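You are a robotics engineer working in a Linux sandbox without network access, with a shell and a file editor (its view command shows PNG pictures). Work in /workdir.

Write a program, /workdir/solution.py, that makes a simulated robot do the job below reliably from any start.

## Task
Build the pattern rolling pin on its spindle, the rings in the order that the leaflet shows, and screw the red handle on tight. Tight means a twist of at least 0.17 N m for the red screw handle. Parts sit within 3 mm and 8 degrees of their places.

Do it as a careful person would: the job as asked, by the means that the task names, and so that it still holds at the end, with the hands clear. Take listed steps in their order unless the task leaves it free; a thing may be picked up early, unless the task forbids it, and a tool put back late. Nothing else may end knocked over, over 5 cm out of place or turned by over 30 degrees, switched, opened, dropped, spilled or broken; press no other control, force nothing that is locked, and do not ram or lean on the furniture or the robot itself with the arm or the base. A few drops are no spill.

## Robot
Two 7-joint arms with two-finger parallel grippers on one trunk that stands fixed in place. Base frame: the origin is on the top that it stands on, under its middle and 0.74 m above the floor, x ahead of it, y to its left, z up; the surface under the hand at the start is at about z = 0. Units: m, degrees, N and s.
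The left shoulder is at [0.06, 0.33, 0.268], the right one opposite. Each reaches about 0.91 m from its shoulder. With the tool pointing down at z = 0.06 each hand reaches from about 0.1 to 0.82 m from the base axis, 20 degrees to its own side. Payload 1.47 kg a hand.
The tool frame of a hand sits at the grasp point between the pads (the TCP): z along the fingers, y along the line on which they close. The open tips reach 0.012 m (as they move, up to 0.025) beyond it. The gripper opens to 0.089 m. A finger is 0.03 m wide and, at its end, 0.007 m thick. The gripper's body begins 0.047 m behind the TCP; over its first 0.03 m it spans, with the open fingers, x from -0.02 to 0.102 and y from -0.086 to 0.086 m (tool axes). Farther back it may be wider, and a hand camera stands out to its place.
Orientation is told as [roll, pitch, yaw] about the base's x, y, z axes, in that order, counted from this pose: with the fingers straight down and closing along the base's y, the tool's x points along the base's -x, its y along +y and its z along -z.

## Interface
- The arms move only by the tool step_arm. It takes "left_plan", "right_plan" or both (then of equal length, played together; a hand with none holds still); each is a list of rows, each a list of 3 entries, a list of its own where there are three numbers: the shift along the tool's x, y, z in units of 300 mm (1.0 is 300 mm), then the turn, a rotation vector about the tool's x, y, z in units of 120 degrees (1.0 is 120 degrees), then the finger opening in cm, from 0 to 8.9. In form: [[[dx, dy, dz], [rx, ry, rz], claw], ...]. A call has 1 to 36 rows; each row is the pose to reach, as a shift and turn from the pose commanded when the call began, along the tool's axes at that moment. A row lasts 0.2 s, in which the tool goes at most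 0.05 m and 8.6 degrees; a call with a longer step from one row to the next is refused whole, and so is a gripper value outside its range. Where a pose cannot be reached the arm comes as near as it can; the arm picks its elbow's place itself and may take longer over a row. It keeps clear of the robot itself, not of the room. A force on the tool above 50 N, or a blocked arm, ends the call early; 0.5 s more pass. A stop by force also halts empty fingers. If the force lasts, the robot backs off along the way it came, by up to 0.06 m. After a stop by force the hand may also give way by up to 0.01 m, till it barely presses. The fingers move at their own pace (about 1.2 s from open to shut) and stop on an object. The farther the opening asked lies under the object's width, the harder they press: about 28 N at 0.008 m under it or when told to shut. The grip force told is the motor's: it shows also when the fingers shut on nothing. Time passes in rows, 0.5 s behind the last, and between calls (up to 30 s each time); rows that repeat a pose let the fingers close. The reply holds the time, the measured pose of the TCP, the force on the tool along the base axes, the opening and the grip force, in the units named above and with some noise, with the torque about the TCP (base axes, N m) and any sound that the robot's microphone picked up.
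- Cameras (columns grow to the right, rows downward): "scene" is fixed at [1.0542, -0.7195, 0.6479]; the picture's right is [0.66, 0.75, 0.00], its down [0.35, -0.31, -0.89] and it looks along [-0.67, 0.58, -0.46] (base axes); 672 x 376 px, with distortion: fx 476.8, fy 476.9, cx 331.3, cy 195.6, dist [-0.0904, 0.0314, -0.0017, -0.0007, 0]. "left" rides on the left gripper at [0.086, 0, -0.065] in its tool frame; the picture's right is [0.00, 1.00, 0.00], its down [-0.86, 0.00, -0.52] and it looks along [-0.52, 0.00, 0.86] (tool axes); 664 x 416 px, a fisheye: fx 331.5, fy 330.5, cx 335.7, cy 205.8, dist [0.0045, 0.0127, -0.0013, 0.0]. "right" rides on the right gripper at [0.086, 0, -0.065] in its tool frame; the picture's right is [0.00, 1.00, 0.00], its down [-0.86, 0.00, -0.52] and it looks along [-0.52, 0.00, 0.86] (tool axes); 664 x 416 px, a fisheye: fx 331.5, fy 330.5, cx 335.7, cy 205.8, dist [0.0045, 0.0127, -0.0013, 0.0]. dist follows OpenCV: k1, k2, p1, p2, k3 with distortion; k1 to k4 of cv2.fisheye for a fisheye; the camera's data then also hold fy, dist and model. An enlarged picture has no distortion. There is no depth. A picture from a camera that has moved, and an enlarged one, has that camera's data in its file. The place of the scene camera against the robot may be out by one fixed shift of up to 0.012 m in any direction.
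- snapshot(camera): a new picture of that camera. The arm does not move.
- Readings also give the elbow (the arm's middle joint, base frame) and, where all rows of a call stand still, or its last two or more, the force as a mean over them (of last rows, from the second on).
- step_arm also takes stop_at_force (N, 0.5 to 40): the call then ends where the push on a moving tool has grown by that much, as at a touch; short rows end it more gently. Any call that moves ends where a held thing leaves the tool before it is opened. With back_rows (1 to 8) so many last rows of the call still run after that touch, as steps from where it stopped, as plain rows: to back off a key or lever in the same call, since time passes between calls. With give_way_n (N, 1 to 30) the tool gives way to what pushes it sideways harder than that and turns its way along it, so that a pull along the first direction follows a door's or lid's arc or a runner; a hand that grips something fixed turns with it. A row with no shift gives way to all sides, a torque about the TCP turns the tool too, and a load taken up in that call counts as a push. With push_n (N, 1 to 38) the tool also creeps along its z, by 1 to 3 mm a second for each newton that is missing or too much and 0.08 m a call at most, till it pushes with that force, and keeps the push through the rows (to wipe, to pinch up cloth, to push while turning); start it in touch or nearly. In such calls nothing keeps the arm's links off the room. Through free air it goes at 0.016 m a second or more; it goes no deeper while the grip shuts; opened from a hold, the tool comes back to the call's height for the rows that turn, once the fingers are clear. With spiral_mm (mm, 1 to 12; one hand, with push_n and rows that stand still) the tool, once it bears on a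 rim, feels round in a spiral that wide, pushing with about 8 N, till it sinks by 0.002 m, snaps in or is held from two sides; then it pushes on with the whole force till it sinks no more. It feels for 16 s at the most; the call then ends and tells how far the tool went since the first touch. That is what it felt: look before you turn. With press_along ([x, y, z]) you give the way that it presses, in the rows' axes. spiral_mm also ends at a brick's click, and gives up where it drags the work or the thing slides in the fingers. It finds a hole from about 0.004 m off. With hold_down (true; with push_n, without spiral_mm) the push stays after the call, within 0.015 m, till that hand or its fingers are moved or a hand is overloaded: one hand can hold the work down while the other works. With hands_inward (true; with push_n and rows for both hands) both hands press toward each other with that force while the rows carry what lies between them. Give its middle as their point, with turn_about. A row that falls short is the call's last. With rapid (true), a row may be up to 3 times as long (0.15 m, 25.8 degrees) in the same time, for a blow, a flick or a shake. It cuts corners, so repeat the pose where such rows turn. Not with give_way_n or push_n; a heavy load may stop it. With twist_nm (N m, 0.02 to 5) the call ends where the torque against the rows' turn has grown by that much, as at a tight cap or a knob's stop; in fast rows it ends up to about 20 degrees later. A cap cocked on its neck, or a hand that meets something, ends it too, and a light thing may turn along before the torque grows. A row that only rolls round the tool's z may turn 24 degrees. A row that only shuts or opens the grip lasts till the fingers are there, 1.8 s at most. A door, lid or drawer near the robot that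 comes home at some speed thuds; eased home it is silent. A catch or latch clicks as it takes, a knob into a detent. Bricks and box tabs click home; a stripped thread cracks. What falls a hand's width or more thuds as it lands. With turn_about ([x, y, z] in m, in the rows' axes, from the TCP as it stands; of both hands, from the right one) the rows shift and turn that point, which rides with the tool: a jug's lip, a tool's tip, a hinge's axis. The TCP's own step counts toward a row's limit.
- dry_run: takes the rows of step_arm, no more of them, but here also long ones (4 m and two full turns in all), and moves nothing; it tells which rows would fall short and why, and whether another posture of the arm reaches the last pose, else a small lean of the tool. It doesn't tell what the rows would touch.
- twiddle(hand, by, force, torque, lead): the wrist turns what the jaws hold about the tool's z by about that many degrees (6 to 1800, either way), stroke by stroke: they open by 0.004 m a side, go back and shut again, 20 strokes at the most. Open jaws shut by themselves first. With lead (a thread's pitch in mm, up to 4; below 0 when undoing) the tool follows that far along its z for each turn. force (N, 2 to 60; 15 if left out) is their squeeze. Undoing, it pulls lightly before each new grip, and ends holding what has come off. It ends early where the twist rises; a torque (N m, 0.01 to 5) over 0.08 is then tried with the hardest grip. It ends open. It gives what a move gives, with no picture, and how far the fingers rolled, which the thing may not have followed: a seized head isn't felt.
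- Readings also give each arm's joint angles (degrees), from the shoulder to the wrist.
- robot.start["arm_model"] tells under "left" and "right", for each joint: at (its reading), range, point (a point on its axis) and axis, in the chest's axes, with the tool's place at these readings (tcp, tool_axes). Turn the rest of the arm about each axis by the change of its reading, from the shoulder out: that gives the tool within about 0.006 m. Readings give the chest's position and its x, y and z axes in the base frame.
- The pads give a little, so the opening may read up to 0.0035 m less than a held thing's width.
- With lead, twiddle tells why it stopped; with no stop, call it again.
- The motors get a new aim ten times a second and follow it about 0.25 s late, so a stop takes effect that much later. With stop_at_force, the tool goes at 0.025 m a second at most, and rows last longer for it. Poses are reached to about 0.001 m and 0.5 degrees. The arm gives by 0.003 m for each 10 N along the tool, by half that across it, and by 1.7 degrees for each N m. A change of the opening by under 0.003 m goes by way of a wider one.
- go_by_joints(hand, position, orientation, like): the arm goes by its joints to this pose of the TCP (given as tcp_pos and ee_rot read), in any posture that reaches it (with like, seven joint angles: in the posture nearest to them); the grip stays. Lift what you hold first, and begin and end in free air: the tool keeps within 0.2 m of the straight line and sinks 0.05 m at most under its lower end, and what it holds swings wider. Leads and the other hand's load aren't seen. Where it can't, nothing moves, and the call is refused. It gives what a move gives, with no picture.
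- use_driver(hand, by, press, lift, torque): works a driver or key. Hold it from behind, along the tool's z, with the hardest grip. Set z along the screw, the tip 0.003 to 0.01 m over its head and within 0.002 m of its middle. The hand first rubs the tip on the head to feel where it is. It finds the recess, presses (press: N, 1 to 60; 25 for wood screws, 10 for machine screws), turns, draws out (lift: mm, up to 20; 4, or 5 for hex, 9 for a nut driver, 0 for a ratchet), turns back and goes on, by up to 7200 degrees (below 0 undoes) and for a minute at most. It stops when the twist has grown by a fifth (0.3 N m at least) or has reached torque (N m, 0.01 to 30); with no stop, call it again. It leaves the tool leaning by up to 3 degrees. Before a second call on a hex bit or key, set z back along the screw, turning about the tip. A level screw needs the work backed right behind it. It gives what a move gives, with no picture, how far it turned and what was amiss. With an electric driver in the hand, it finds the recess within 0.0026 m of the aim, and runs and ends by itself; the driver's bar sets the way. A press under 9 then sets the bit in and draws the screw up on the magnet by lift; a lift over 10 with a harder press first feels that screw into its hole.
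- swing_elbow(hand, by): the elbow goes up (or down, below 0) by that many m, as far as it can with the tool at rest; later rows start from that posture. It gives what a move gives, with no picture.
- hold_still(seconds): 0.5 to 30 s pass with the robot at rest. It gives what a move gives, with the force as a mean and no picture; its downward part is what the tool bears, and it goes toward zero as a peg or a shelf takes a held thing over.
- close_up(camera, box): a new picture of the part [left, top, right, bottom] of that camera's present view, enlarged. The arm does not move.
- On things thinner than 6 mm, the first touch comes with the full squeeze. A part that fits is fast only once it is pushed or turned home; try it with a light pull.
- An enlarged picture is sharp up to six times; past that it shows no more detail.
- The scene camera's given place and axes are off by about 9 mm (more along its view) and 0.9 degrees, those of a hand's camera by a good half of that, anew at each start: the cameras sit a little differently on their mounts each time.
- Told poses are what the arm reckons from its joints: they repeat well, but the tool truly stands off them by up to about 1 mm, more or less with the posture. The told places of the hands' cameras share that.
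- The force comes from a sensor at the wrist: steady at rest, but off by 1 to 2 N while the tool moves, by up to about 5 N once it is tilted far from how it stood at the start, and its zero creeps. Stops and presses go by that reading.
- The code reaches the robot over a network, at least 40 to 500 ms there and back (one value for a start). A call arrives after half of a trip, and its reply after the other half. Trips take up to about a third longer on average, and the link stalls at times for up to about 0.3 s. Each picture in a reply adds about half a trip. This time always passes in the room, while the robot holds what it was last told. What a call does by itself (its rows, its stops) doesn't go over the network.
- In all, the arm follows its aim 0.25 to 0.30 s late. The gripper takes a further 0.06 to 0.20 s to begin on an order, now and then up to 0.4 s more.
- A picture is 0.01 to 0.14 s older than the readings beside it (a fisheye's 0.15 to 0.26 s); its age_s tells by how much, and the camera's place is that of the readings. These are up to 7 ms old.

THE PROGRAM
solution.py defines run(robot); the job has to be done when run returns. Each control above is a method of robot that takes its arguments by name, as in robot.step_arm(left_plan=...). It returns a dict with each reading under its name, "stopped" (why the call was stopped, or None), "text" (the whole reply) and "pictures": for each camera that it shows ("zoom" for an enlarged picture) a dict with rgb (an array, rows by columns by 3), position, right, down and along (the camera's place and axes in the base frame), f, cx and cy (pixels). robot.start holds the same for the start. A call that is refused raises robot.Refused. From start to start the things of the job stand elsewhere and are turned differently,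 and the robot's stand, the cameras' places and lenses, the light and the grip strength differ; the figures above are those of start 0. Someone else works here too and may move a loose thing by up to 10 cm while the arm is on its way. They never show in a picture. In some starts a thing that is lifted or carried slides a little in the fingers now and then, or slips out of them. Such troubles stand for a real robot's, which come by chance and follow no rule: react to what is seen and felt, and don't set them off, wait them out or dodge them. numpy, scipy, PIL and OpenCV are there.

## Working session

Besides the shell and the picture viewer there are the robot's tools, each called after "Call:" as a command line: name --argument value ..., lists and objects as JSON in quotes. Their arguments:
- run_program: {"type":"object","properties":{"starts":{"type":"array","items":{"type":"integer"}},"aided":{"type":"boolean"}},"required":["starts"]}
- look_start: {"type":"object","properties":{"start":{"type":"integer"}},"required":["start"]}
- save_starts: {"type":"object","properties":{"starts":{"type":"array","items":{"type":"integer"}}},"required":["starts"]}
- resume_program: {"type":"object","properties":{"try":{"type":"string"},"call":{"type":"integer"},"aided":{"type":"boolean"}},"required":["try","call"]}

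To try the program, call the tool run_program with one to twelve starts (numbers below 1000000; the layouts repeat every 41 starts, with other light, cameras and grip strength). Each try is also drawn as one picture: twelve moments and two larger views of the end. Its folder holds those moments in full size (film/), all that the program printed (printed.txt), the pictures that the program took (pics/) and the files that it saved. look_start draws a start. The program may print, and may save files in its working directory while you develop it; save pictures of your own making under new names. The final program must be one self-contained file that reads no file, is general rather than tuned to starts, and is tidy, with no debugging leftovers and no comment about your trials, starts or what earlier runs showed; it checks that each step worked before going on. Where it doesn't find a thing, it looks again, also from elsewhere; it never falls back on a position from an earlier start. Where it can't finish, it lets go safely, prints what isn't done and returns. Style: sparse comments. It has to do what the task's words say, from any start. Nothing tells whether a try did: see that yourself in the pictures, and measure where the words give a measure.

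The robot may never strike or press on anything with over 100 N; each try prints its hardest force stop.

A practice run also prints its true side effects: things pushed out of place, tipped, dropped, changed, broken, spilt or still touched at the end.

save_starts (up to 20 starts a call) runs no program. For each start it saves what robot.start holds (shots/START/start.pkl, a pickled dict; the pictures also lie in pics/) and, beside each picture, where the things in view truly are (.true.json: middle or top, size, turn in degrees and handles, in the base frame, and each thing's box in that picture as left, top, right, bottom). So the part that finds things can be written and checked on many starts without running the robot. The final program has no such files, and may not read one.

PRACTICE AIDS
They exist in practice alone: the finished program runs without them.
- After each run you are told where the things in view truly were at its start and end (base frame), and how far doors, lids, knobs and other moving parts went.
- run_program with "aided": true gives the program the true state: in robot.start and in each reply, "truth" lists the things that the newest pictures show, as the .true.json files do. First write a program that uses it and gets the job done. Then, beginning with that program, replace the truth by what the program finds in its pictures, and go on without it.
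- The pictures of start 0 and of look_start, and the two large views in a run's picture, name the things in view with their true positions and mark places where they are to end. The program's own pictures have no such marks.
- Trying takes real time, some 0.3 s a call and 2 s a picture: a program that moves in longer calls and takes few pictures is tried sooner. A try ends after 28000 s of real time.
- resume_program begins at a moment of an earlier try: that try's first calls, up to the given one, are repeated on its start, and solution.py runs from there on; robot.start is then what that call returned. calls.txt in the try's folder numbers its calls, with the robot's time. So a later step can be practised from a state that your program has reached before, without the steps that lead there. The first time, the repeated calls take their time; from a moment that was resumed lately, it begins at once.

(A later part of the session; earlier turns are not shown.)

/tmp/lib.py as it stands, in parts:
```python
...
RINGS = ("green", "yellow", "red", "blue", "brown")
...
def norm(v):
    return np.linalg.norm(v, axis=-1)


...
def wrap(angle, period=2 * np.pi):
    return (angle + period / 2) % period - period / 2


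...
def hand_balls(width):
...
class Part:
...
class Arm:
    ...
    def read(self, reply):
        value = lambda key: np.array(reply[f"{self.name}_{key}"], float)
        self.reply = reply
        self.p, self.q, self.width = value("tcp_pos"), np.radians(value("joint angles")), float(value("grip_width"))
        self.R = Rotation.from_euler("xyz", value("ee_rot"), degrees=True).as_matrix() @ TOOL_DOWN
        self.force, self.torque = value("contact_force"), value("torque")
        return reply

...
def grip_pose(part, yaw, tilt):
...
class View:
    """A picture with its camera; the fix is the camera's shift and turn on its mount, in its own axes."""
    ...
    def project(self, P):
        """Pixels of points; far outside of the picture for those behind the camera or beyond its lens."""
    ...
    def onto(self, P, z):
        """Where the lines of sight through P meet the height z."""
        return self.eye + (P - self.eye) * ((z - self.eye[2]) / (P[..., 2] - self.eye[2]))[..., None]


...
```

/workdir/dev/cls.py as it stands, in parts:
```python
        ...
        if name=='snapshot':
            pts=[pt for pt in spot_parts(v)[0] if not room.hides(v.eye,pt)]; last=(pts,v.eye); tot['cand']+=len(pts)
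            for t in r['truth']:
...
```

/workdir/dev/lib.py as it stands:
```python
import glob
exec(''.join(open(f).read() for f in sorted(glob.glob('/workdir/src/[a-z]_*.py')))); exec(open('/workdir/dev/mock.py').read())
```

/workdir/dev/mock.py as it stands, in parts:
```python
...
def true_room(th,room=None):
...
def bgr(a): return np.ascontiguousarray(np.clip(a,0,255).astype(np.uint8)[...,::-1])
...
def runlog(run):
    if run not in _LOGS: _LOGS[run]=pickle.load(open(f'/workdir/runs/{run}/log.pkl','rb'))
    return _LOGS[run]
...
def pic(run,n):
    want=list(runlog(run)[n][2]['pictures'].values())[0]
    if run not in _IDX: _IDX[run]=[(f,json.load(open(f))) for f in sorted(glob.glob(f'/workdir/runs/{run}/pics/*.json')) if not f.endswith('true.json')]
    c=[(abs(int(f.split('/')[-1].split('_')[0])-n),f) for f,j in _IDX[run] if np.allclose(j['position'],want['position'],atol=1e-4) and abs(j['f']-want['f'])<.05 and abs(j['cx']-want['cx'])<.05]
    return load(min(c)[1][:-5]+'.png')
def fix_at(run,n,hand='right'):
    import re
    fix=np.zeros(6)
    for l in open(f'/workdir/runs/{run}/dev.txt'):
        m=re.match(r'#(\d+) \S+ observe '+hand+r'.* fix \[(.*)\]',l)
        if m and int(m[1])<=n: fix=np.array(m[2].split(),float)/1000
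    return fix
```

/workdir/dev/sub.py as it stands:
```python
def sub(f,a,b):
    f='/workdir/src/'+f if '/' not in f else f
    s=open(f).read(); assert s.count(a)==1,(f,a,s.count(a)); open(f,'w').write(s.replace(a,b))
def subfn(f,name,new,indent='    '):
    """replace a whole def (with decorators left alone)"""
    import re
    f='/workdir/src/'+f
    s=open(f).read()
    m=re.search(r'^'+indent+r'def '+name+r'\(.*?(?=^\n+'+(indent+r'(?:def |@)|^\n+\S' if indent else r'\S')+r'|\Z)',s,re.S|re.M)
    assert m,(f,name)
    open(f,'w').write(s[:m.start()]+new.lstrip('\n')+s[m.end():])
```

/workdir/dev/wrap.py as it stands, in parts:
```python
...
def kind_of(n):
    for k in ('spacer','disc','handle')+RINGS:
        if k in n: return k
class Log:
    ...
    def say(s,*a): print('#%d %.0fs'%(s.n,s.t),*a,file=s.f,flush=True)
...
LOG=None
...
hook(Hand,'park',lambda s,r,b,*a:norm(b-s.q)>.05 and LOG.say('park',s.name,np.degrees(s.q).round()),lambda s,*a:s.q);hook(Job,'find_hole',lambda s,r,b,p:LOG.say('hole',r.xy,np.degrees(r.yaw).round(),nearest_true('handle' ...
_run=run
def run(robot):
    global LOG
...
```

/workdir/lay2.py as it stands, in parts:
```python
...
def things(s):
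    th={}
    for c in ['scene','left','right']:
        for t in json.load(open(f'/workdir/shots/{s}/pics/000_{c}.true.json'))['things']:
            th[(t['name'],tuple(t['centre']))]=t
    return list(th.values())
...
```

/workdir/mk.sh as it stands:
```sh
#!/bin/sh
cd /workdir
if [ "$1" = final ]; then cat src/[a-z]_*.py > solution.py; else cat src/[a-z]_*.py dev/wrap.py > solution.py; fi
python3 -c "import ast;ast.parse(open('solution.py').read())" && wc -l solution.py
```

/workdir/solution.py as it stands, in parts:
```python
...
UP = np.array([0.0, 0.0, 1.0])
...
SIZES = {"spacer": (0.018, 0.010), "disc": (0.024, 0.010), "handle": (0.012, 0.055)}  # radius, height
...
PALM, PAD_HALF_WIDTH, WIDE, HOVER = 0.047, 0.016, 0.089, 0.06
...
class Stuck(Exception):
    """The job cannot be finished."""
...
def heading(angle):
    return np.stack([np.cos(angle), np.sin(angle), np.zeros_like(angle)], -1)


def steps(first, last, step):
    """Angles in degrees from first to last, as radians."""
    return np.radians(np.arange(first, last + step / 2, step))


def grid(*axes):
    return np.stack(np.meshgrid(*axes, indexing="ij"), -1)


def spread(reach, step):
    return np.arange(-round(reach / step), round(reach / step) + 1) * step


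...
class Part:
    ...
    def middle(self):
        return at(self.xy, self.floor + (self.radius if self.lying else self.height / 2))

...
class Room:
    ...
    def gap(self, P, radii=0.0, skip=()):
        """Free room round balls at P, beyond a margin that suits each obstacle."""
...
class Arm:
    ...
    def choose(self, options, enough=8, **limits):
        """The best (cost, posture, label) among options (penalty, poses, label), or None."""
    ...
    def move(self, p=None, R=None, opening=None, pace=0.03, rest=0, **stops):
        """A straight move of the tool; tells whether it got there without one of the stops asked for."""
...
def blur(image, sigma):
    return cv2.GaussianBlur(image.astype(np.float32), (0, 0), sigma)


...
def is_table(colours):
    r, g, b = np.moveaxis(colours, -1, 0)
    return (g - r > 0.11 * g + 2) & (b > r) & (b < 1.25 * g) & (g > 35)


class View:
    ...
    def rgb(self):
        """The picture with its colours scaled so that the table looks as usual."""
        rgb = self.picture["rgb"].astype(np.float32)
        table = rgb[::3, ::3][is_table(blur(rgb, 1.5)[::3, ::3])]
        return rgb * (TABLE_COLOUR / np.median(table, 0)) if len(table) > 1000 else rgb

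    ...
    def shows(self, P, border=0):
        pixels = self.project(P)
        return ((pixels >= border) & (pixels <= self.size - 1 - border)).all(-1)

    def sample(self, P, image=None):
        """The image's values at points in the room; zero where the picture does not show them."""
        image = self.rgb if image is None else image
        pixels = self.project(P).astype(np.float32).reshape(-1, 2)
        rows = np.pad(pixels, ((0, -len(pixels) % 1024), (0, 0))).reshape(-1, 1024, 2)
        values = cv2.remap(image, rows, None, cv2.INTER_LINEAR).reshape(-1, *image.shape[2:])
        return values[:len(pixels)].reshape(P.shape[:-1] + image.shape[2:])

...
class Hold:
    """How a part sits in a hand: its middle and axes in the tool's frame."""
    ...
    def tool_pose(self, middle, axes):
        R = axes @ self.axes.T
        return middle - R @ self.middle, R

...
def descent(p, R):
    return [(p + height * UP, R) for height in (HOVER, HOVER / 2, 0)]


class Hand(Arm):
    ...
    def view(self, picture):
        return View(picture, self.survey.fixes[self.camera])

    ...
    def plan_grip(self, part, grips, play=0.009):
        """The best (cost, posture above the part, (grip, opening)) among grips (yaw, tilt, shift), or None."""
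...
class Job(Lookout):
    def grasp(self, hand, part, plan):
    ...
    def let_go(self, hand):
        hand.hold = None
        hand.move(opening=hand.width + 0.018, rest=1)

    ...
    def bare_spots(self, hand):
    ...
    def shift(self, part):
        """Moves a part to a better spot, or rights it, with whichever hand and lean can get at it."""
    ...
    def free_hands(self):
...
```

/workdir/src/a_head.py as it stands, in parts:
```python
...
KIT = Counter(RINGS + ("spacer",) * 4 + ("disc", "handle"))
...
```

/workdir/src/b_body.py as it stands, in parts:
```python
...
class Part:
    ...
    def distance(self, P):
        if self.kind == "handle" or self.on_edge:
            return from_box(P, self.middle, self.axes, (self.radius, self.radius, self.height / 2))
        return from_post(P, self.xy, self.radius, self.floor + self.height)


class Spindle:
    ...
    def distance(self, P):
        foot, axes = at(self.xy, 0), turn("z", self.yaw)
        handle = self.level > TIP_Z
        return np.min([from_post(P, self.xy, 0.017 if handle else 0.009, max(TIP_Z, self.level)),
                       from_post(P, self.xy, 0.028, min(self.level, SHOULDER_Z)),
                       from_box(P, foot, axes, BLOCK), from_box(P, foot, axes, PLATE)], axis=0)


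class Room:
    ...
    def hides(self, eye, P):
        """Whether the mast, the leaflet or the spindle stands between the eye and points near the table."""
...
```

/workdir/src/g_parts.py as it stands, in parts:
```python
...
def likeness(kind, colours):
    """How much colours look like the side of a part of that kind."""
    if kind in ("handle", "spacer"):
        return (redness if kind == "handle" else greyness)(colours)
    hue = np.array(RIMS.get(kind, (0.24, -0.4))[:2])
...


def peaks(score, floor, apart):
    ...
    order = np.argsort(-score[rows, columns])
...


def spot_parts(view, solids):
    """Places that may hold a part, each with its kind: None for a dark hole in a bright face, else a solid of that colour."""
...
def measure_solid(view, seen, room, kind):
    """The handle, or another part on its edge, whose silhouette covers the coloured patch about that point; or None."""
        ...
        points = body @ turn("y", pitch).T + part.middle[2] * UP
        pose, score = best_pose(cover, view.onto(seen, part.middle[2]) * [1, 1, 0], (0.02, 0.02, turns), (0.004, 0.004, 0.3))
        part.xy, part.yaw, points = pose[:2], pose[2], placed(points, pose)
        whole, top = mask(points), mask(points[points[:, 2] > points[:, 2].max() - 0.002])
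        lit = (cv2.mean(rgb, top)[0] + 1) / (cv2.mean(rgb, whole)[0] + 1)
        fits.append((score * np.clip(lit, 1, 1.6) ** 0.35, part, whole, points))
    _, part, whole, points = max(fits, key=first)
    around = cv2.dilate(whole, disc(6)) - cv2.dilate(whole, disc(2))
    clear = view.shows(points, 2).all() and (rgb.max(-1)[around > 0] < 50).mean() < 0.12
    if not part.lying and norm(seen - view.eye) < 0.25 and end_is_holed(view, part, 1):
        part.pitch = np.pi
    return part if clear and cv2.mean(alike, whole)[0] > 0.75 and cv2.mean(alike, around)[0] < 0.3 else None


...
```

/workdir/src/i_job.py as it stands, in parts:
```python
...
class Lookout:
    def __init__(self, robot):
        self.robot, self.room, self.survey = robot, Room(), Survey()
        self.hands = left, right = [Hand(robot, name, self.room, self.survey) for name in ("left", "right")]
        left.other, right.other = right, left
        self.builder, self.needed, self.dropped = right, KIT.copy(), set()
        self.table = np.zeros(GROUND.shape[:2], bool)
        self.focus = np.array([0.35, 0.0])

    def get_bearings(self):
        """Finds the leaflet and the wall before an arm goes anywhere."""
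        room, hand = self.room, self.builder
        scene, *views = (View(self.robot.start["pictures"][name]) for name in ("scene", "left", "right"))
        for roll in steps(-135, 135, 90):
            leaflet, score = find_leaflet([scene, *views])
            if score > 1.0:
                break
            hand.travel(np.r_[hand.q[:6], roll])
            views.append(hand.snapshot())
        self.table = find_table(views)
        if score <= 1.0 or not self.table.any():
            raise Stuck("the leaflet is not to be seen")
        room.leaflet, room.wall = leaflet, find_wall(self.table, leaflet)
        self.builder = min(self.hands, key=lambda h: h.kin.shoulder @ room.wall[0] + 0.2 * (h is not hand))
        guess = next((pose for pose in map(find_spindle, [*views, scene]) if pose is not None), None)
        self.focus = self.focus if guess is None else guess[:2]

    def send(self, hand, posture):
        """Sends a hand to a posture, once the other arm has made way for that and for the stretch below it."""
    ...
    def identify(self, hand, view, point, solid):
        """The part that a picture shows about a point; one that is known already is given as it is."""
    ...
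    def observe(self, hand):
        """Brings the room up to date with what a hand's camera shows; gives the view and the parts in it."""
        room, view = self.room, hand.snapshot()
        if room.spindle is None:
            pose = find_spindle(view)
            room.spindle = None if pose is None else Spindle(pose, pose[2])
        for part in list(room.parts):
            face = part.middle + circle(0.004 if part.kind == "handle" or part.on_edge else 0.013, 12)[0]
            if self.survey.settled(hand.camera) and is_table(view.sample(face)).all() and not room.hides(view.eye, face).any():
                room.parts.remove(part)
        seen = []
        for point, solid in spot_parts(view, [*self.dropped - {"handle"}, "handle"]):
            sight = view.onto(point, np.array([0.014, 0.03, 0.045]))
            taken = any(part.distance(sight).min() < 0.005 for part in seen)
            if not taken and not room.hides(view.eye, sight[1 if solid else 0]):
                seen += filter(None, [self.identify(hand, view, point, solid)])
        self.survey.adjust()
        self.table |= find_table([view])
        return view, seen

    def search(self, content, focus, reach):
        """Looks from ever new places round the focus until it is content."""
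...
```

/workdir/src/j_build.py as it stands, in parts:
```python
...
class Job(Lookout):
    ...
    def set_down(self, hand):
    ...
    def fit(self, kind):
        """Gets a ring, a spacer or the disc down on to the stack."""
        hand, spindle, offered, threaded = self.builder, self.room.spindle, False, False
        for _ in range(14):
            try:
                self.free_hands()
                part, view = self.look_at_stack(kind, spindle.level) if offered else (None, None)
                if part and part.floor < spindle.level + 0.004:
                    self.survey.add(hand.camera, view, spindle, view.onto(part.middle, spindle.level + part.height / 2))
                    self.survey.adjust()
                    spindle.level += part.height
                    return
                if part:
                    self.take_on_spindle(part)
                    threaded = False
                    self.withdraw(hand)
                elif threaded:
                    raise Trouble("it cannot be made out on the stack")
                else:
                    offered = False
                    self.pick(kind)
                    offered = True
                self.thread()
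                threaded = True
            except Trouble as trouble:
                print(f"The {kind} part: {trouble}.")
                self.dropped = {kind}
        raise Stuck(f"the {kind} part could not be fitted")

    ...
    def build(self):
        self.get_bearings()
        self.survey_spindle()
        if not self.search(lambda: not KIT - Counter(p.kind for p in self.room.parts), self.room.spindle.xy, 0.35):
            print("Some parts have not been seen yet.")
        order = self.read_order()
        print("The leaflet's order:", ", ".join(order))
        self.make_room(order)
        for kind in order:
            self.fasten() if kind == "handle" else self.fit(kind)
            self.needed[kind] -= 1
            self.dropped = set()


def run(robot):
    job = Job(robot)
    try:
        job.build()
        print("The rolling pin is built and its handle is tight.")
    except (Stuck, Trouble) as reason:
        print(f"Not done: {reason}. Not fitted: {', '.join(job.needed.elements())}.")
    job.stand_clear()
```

```bash
cd /workdir && cat > /tmp/e.py <<'E'
exec(open('dev/sub.py').read())
sub('i_job.py','''        for point, solid in spot_parts(view, [*self.dropped - {"handle"}, "handle"]):
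''','''        may_have_rolled = self.needed[self.sought] > sum(p.kind == self.sought and not p.on_edge for p in room.parts)
        for point, solid in spot_parts(view, dict.fromkeys([self.sought] * may_have_rolled + ["handle"])):
''')
sub('i_job.py','self.needed, self.dropped = right, KIT.copy(), set()','self.needed, self.sought = right, KIT.copy(), None')
sub('j_build.py','''                self.dropped = {kind}
''','')
sub('j_build.py','''            self.dropped = set()
''','')
sub('j_build.py','''        room, hand = self.room, self.builder
        for _ in range(6):''','''        room, hand, self.sought = self.room, self.builder, kind
        for _ in range(6):''')
sub('/workdir/dev/cls.py','[pt for pt in spot_parts(v)[0] if','[pt for pt,_ in spot_parts(v,[]) if')
E
python3 /tmp/e.py; cat > dev/edge.py <<'E'
exec(open('dev/lib.py').read())
# on-edge detection: true hits and false alarms
out=[];tot=Counter()
kinds=sys.argv[1].split(',')
for run in sys.argv[2:]:
  for d in sorted(glob.glob(f'runs/{run}*')):
    run_=d[5:]
    if not glob.glob(d+'/log.pkl'): continue
    s=int(run_.split('start')[1])%41; L=runlog(run_); room=true_room(things(s)); room.spindle.level=.2; last=None
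    for n,(name,kw,r) in L.items():
        if name not in('snapshot','close_up') or not r.get('truth') or kw['camera']=='scene': continue
        v=View(pic(run_,n),fix_at(run_,max(n-1,45),kw['camera']))
        edge=[t for t in r['truth'] if kind_of(t['name']) not in (None,'handle') and t['tilt']>60 and t['centre'][2]<.04]
        if name=='snapshot':
            flat=[Part(kind_of(t['name']),t['centre'],np.radians(t['yaw'])) for t in r['truth'] if kind_of(t['name']) and t['tilt']<20 and t['centre'][2]<.04]
            pts=[]
            for pt,k in spot_parts(v,kinds):
                sight=v.onto(pt,np.array([.014,.03,.045]))
                if k and not room.hides(v.eye,sight[1]) and not any(p.distance(sight).min()<.005 for p in flat): pts.append((pt,k))
            last=(pts,v.eye); tot.update(k for _,k in pts if norm(_-v.eye)<1.7*v.eye[2])
            for t in edge:
                if kind_of(t['name']) in kinds: print(run_[4:],n,'  edge in view',kind_of(t['name']),'d %.2f h %.2f'%(norm(t['centre']-v.eye),v.eye[2]),'spotted',any(k==kind_of(t['name']) and norm(v.onto(pt,.03)-t['centre'])<.035 for pt,k in pts))
        elif last and norm(last[1]-v.eye)<.001: pts=[(pt,k) for pt,k in last[0] if norm(v.project(pt)/v.size-.5)<.2]
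        else: continue
        for pt,k in pts:
            if norm(pt-v.eye)>1.7*v.eye[2]: continue
            p=measure_solid(v,pt,room,k)
            if p:
                t=[t for t in edge if kind_of(t['name'])==k and norm(p.xy-t['centre'][:2])<.02]
                print(run_[4:],n,name,k,('ok %s yaw %.0f vs %s'%(((p.xy-t[0]['centre'][:2])*1000).round(1),np.degrees(p.yaw)%180,t[0]['yaw']%180)) if t else 'FALSE %s'%p.xy)
                if not t:
                    u=v.project(pt).astype(int); R=int(.06*v.picture['f']/norm(pt-v.eye)); im=np.pad(bgr(v.rgb),((R,R),(R,R),(0,0)))[u[1]:u[1]+2*R,u[0]:u[0]+2*R]; out.append(cv2.resize(im,(160,160)))
print(tot)
while len(out)%8: out.append(out[0]*0)
if out: cv2.imwrite('pics/m.png',np.vstack([np.hstack(out[i:i+8]) for i in range(0,len(out),8)]))
E
python3 dev/edge.py red 020_start25; time python3 dev/edge.py green,yellow,red,blue,brown,disc,spacer 020_start3 020_start28 018_start1 | tail -30
```

```text
start25 138   edge in view red d 0.57 h 0.55 spotted True
start25 138 snapshot red ok [1.5 1.7] yaw 35 vs 126.0
start25 140 close_up red ok [ 1.9 -0.8] yaw 35 vs 126.0
start25 143   edge in view red d 0.62 h 0.55 spotted True
start25 143 snapshot red ok [ 0.8 -1.3] yaw 43 vs 126.0
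start25 144 close_up red ok [ 2.8 -0.2] yaw 39 vs 126.0
start25 147   edge in view red d 0.57 h 0.55 spotted True
start25 147 snapshot red ok [1.  0.4] yaw 27 vs 126.0
start25 149 close_up red ok [2.2 1.5] yaw 31 vs 126.0
start25 152   edge in view red d 0.62 h 0.55 spotted True
start25 152 snapshot red ok [ 1.4 -1.1] yaw 31 vs 126.0
start25 154 close_up red ok [ 2.9 -0.8] yaw 35 vs 126.0
start25 155 close_up red ok [ 2.9 -0.8] yaw 35 vs 126.0
start25 160   edge in view red d 0.77 h 0.55 spotted True
start25 160 snapshot red ok [1.7 2.6] yaw 23 vs 126.0
start25 160 snapshot red FALSE [ 0.4015 -0.2632]
start25 161 close_up red ok [1.7 3.5] yaw 31 vs 126.0
start25 163 close_up red ok [1.6 3.5] yaw 31 vs 126.0
start25 167   edge in view red d 0.77 h 0.55 spotted False
start25 177   edge in view red d 0.80 h 0.54 spotted True
start25 178 close_up red ok [-3.1 -6.7] yaw 32 vs 126.0
start25 180 close_up red ok [-3.1 -6.7] yaw 32 vs 126.0
start25 183   edge in view red d 0.83 h 0.55 spotted False
start25 189   edge in view red d 0.71 h 0.55 spotted True
start25 189 snapshot red ok [ 0.6 -1.4] yaw 18 vs 126.0
start25 190 close_up red ok [-1.2 -3. ] yaw 29 vs 126.0
start25 192 close_up red ok [-1.3 -3.8] yaw 29 vs 126.0
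Counter({'red': 10})
start30 94 snapshot disc FALSE [ 0.5859 -0.1695]
start30 160 snapshot brown FALSE [0.1881 0.1162]
start34 6 snapshot disc FALSE [ 0.5248 -0.1298]
start34 83 snapshot disc FALSE [ 0.5267 -0.1568]
start38 7 snapshot disc FALSE [0.5175 0.242 ]
start38 260 snapshot disc FALSE [0.2138 0.0027]
start1 13 snapshot disc FALSE [0.3042 0.2731]
start10 6 snapshot disc FALSE [0.5666 0.3893]
start10 6 snapshot disc FALSE [ 0.5668 -0.1861]
start10 6 snapshot spacer FALSE [ 0.3838 -0.1128]
start10 66 snapshot disc FALSE [ 0.5628 -0.1836]
Counter({'disc': 1644, 'spacer': 1095, 'brown': 72})
real	5m29.458s
user	5m29.017s
sys	0m0.684s
```

```bash
cd /workdir && python3 -c "
import cv2;print(cv2.imread('pics/m.png').shape)"
```

```text
(320, 1280, 3)
```

View /workdir/pics/m.png

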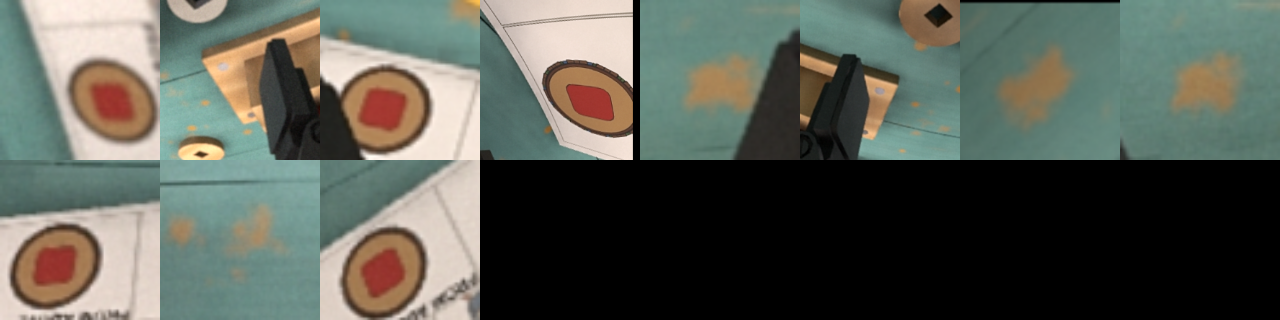

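```bash
cd /workdir && cat > /tmp/e.py <<'E'
exec(open('dev/sub.py').read())
sub('i_job.py','''        may_have_rolled = self.needed[self.sought] > sum(p.kind == self.sought and not p.on_edge for p in room.parts)
        for point, solid in spot_parts(view, dict.fromkeys([self.sought] * may_have_rolled + ["handle"])):
            sight = view.onto(point, np.array([0.014, 0.03, 0.045]))
            taken = any(part.distance(sight).min() < 0.005 for part in seen)
            if not taken and not room.hides(view.eye, sight[1 if solid else 0]):
                seen += filter(None, [self.identify(hand, view, point, solid)])
''','''        for solid in dict.fromkeys([None, self.sought, "handle"]):
            if solid in (None, "handle") or self.needed[solid] > sum(p.kind == solid and not p.on_edge for p in room.parts):
                for point in spot_parts(view, solid):
                    sight = view.onto(point, np.array([0.014, 0.03, 0.045]))
                    taken = any(part.distance(sight).min() < 0.005 for part in seen)
                    if not taken and not room.hides(view.eye, sight[1 if solid else 0]):
                        seen += filter(None, [self.identify(hand, view, point, solid)])
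''')
subfn('g_parts.py','spot_parts','''
def spot_parts(view, solid=None):
    """Places that may hold a part: a dark hole in a bright face, or else a solid patch with the colour of that kind."""
    step, reach = 0.0015, 0.1 + view.eye[2]
    P = grid(view.eye[0] + spread(reach, step), view.eye[1] + spread(reach, step), [0.014])[:, :, 0]
    colours = blur(view.sample(P), 1.2)
    table, red = is_table(colours), colours[..., 0]
    near = (norm(P[..., :2] - view.eye[:2]) < reach) & (cv2.blur(table.astype(np.float32), (71, 71)) > 0.2)
    if solid:
        depth = cv2.distanceTransform((likeness(solid, colours) > 0.5).astype(np.uint8), cv2.DIST_L2, 3) * step
        return P[peaks(blur(depth, 3) * near, 0.22 * min(SIZES[solid][1], 0.023), 25)]
    around = np.min([np.roll(red * ~table, np.round(heading(a)[:2] * 0.013 / step).astype(int), (0, 1)) for a in steps(0, 330, 30)], axis=0)
    return P[peaks(blur((around - red) / (around + 20), 1) * (around > 70) * (red > 5) * near, 0.08, 12)]
''','')
sub('g_parts.py','''    clear = view.shows(points, 2).all() and (rgb.max(-1)[around > 0] < 50).mean() < 0.12
''','''    clear = view.shows(points, 2).all() and (rgb.max(-1)[around > 0] < 50).mean() < 0.12
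    clear = clear and room.gap(part.middle[None], 0, room.parts) > 0 and not room.hides(view.eye, part.middle)
''')
sub('/workdir/dev/cls.py','[pt for pt,_ in spot_parts(v,[]) if','[pt for pt in spot_parts(v) if')
sub('/workdir/dev/edge.py','for pt,k in spot_parts(v,kinds):','for pt,k in [(pt,k) for k in kinds for pt in spot_parts(v,k)]:')
E
python3 /tmp/e.py; cat > dev/stand.py <<'E'

_mr=Job.make_room
def make_room(self,order):
    hand=self.builder
    for kind in STAND:
      for part in [p for p in self.room.parts if p.kind==kind]:
        plan=hand.plan_grip(part,[(part.yaw+a,np.radians(48),0) for a in steps(0,270,90)])
        if not plan: continue
        self.grasp(hand,part,plan)
        part.yaw=plan[2][0][0]; hand.hold.axes=hand.R.T@part.axes
        for spot in self.bare_spots(hand):
            parts=[Part(kind,spot,yaw,s*np.pi/2) for yaw in steps(0,340,20) for s in(1,-1)]
            o=[(0,descent(*hand.hold.tool_pose(p.middle,p.axes)),p) for p in parts]
            f=hand.choose([x for x in o if x[1][0][1][2,2]<-.4],18,width=hand.width+.018,skip=(hand.other,))
            if f: break
        self.send(hand,f[1]); hand.move(hand.aim_p-(HOVER+.006)*UP,pace=.004,stop_at_force=2); self.let_go(hand)
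        hand.move(hand.aim_p+HOVER*UP); self.room.parts.append(f[2]); f[2].fake=True; LOG.say('STOOD',kind,spot)
        break
    self.room.parts=[p for p in self.room.parts if not hasattr(p,'fake')]
    order[:]=STAND
    self.needed=Counter(STAND)+Counter(p.kind for p in self.room.parts)
    for kind in STAND:
        for _ in range(4):
            try:
                self.free_hands(); 
                if kind=='spacer': self.room.parts=[p for p in self.room.parts if p.kind!='spacer' or p.on_edge]; 
                self.sought=kind
                ok=self.search(lambda:any(p.kind==kind and p.on_edge for p in self.room.parts),self.room.spindle.xy,.2)
                LOG.say('FOUND',kind,ok,[(p.xy,np.degrees(p.yaw)) for p in self.room.parts if p.on_edge])
                if ok: self.shift([p for p in self.room.parts if p.kind==kind and p.on_edge][0]); self.search(lambda:next(it),self.focus,.1) if (it:=iter([0,1,1])) else 0
                break
            except Trouble as t: print(kind,t)
    raise Stuck('test over')
Job.make_room=make_room
E
./mk.sh; (cat dev/stand.py; echo "STAND=['green','spacer','disc','brown','blue','yellow']") >> solution.py
```

```text
1757 solution.py
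```

Call:
run_program --starts '[8]' --aided true

```text
start 8: the program ran to its end; ended at 90 s after 72 calls; force stops 0; side effects: pp spacer3 is still touched; picture: runs/022_start8/film.png
truly, at the start (base frame, m): green leaf ring middle [0.264, -0.245, 0.009], turned 55.0 degrees; white spacer middle [0.263, -0.014, 0.005], turned 130.0 degrees; yellow dot ring middle [0.311, 0.097, 0.009], turned 108.0 degrees; white spacer middle [0.687, -0.018, 0.005], turned -18.0 degrees; red diamond ring middle [0.561, -0.048, 0.009], turned -37.0 degrees; white spacer middle [0.348, -0.17, 0.005], turned -97.0 degrees; blue stripe ring middle [0.492, 0.103, 0.009], turned -135.0 degrees; white spacer middle [0.654, -0.106, 0.005], turned 163.0 degrees; brown cross ring middle [0.207, -0.11, 0.009], turned -17.0 degrees; wooden end disc middle [0.601, 0.064, 0.005], turned 159.0 degrees; red screw handle middle [0.43, -0.158, 0.028], turned 121.0 degrees; square spindle middle [0.4, -0.07, 0.123], turned 0.0 degrees; pin leaflet middle [0.606, 0.332, 0.133], turned -2.0 degrees
truly, at the end (base frame, m): green leaf ring middle [0.269, -0.241, 0.028], turned -130.0 degrees; white spacer middle [0.263, -0.014, 0.005], turned 130.0 degrees; yellow dot ring middle [0.311, 0.097, 0.009], turned 108.0 degrees; white spacer middle [0.687, -0.018, 0.005], turned -18.0 degrees; red diamond ring middle [0.561, -0.048, 0.009], turned -37.0 degrees; white spacer middle [0.348, -0.17, 0.005], turned -97.0 degrees; blue stripe ring middle [0.492, 0.103, 0.009], turned -135.0 degrees; white spacer middle [0.654, -0.106, 0.065], turned 163.0 degrees; brown cross ring middle [0.207, -0.11, 0.009], turned -17.0 degrees; wooden end disc middle [0.601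, 0.064, 0.005], turned 159.0 degrees; red screw handle middle [0.43, -0.158, 0.028], turned 121.0 degrees; square spindle middle [0.4, -0.07, 0.123], turned 0.0 degrees; pin leaflet middle [0.606, 0.332, 0.133], turned -2.0 degrees
The leaflet's order: green, spacer, yellow, spacer, red, spacer, blue, spacer, brown, disc, handle
Traceback (most recent call last):
  File "solution.py", line 1754, in run
    try: _run(LOG)
         ~~~~^^^^^
  File "solution.py", line 1684, in run
    job.build()
    ~~~~~~~~~^^
  File "solution.py", line 1675, in build
    self.make_room(order)
    ~~~~~~~~~~~~~~^^^^^^^
  File "solution.py", line 1773, in make_room
    self.send(hand,f[1]); hand.move(hand.aim_p-(HOVER+.006)*UP,pace=.004,stop_at_force=2); self.let_go(hand)
                   ~^^^
TypeError: 'NoneType' object is not subscriptable
```

```bash
cd /workdir && cat > /tmp/e.py <<'E'
exec(open('dev/sub.py').read())
sub('j_build.py','    except (Stuck, Trouble) as reason:','    except Exception as reason:')
sub('/workdir/dev/wrap.py','_run=run\n','''_b=Job.build
def _build(s):
    try: _b(s)
    except (Stuck,Trouble): raise
    except Exception: traceback.print_exc(file=sys.stdout); raise
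Job.build=_build
_run=run
''')
sub('/workdir/dev/stand.py','Part(kind,spot,yaw,s*np.pi/2) for','Part(kind,spot,yaw,s*np.pi/2,.004) for')
sub('/workdir/dev/stand.py',"        self.send(hand,f[1]); hand.move(hand.aim_p-(HOVER+.006)*UP,pace=.004,stop_at_force=2)","        if not f: self.set_down(hand); continue\n        self.send(hand,f[1]); hand.move(hand.aim_p-(HOVER+.006)*UP,pace=.003,stop_at_force=3)")
sub('/workdir/dev/stand.py',"np.radians(48),0) for a in steps(0,270,90)]","np.radians(t),0) for a in steps(0,330,30) for t in ((48,) if kind in RINGS else (42,))]")
E
python3 /tmp/e.py; ./mk.sh; (cat dev/stand.py; echo "STAND=['green','spacer','disc','brown','blue','yellow']") >> solution.py
cat > /tmp/t.py <<'E'
exec(open('dev/lib.py').read())
for k in ('spacer','disc','green'):
  for t in (30,36,42,48,55):
    p=Part(k,(0.4,0)); g=grip_pose(p,0,np.radians(t),0); h=Hold(k,(p.middle,p.axes),g)
    for s in (1,-1):
        q=Part(k,(.4,0),0,s*np.pi/2); P,R=h.tool_pose(q.middle,q.axes); b=hand_balls(2*p.radius+.018)
        if R[2,2]<0: print(k,t,R[2,2].round(2),((P+b[:,:3]@R.T)[:,2]-b[:,3])[b[:,3]<.0125].min().round(3),((P+b[:,:3]@R.T)[:,2]-b[:,3])[b[:,3]>.0125].min().round(3))
E
python3 /tmp/t.py
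```

```text
1763 solution.py
spacer 30 -0.5 -0.003 -0.043
spacer 36 -0.59 -0.002 -0.029
spacer 42 -0.67 -0.0 -0.014
spacer 48 -0.74 0.002 0.001
spacer 55 -0.82 0.005 0.018
disc 30 -0.5 0.003 -0.038
disc 36 -0.59 0.005 -0.024
disc 42 -0.67 0.007 -0.009
disc 48 -0.74 0.009 0.006
disc 55 -0.82 0.011 0.023
green 30 -0.5 0.01 -0.032
green 36 -0.59 0.011 -0.018
green 42 -0.67 0.012 -0.004
green 48 -0.74 0.014 0.01
green 55 -0.82 0.017 0.027
```

```bash
cd /workdir && sed -i 's/((48,) if kind in RINGS else (42,))/((48,) if kind in RINGS else (52,))/' dev/stand.py && ./mk.sh; (cat dev/stand.py; echo "STAND=['green','spacer','disc','brown','blue','yellow']") >> solution.py
```

```text
1763 solution.py
```

Call:
run_program --starts '[8]' --aided true

```text
start 8: the program ran to its end; ended at 286 s after 169 calls; force stops 0; side effects: none; picture: runs/023_start8/film.png
truly, at the start (base frame, m): green leaf ring middle [0.264, -0.245, 0.009], turned 55.0 degrees; white spacer middle [0.263, -0.014, 0.005], turned 130.0 degrees; yellow dot ring middle [0.311, 0.097, 0.009], turned 108.0 degrees; white spacer middle [0.687, -0.018, 0.005], turned -18.0 degrees; red diamond ring middle [0.561, -0.048, 0.009], turned -37.0 degrees; white spacer middle [0.348, -0.17, 0.005], turned -97.0 degrees; blue stripe ring middle [0.492, 0.103, 0.009], turned -135.0 degrees; white spacer middle [0.654, -0.106, 0.005], turned 163.0 degrees; brown cross ring middle [0.207, -0.11, 0.009], turned -17.0 degrees; wooden end disc middle [0.601, 0.064, 0.005], turned 159.0 degrees; red screw handle middle [0.43, -0.158, 0.028], turned 121.0 degrees; square spindle middle [0.4, -0.07, 0.123], turned 0.0 degrees; pin leaflet middle [0.606, 0.332, 0.133], turned -2.0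 degrees
truly, at the end (base frame, m): green leaf ring middle [0.259, -0.217, 0.028], turned 89.0 degrees; white spacer middle [0.263, -0.014, 0.005], turned 130.0 degrees; yellow dot ring middle [0.331, 0.071, 0.027], turned -90.0 degrees; white spacer middle [0.687, -0.018, 0.005], turned -18.0 degrees; red diamond ring middle [0.561, -0.048, 0.009], turned -37.0 degrees; white spacer middle [0.348, -0.17, 0.005], turned -97.0 degrees; blue stripe ring middle [0.452, 0.071, 0.027], turned 110.0 degrees; white spacer middle [0.527, -0.157, 0.018], turned -10.0 degrees; brown cross ring middle [0.229, -0.11, 0.027], turned -130.0 degrees; wooden end disc middle [0.602, 0.062, 0.024], turned 10.0 degrees; red screw handle middle [0.43, -0.158, 0.028], turned 121.0 degrees; square spindle middle [0.4, -0.07, 0.123], turned 0.0 degrees
The leaflet's order: green, spacer, yellow, spacer, red, spacer, blue, spacer, brown, disc, handle
green there is no free spot for it
green there is no free spot for it
green there is no free spot for it
green there is no free spot for it
spacer there is no free spot for it
spacer there is no free spot for it
spacer there is no free spot for it
spacer there is no free spot for it
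disc there is no free spot for it
disc there is no free spot for it
disc there is no free spot for it
disc there is no free spot for it
brown there is no free spot for it
brown there is no free spot for it
brown there is no free spot for it
brown there is no free spot for it
blue there is no free spot for it
blue there is no free spot for it
blue there is no free spot for it
blue there is no free spot for it
yellow there is no free spot for it
yellow there is no free spot for it
yellow there is no free spot for it
yellow there is no free spot for it
Not done: test over. Not fitted: green, spacer, spacer, spacer, spacer, disc, brown, blue, yellow, red, handle.
Standing clear: there is no free spot for it.
Standing clear: there is no free spot for it.
Standing clear: there is no free spot for it.
```

```bash
cd /workdir; ls; cat mk.sh; wc -l src/*.py; ls dev; ls -d runs/* 2>/dev/null | tail -20
```

```text
dev
lay.py
lay2.py
mk.sh
pics
runs
shots
solution.py
src
start0
#!/bin/sh
cd /workdir
if [ "$1" = final ]; then cat src/[a-z]_*.py > solution.py; else cat src/[a-z]_*.py dev/wrap.py > solution.py; fi
python3 -c "import ast;ast.parse(open('solution.py').read())" && wc -l solution.py
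  117 src/a_head.py
  192 src/b_body.py
  207 src/c_arm.py
  161 src/e_view.py
  116 src/f_scene.py
  218 src/g_parts.py
  109 src/h_hand.py
  185 src/i_job.py
  383 src/j_build.py
 1688 total
base.py
calls.py
cls.py
dry.py
dryall.sh
e1.py
e2.py
e3.py
e4.py
edge.py
holds.py
kin.py
lib.py
mock.py
mont.py
s1.py
s2.py
stacks.py
stand.py
stk.py
sub.py
tr.sh
wrap.py
runs/015_start37
runs/015_start5
runs/016_start38
runs/017_start8
runs/018_start1
runs/018_start10
runs/018_start20
runs/018_start23
runs/018_start24
runs/018_start38
runs/019_start10
runs/020_start24
runs/020_start25
runs/020_start28
runs/020_start30
runs/020_start34
runs/020_start38
runs/021_start0
runs/022_start8
runs/023_start8
```

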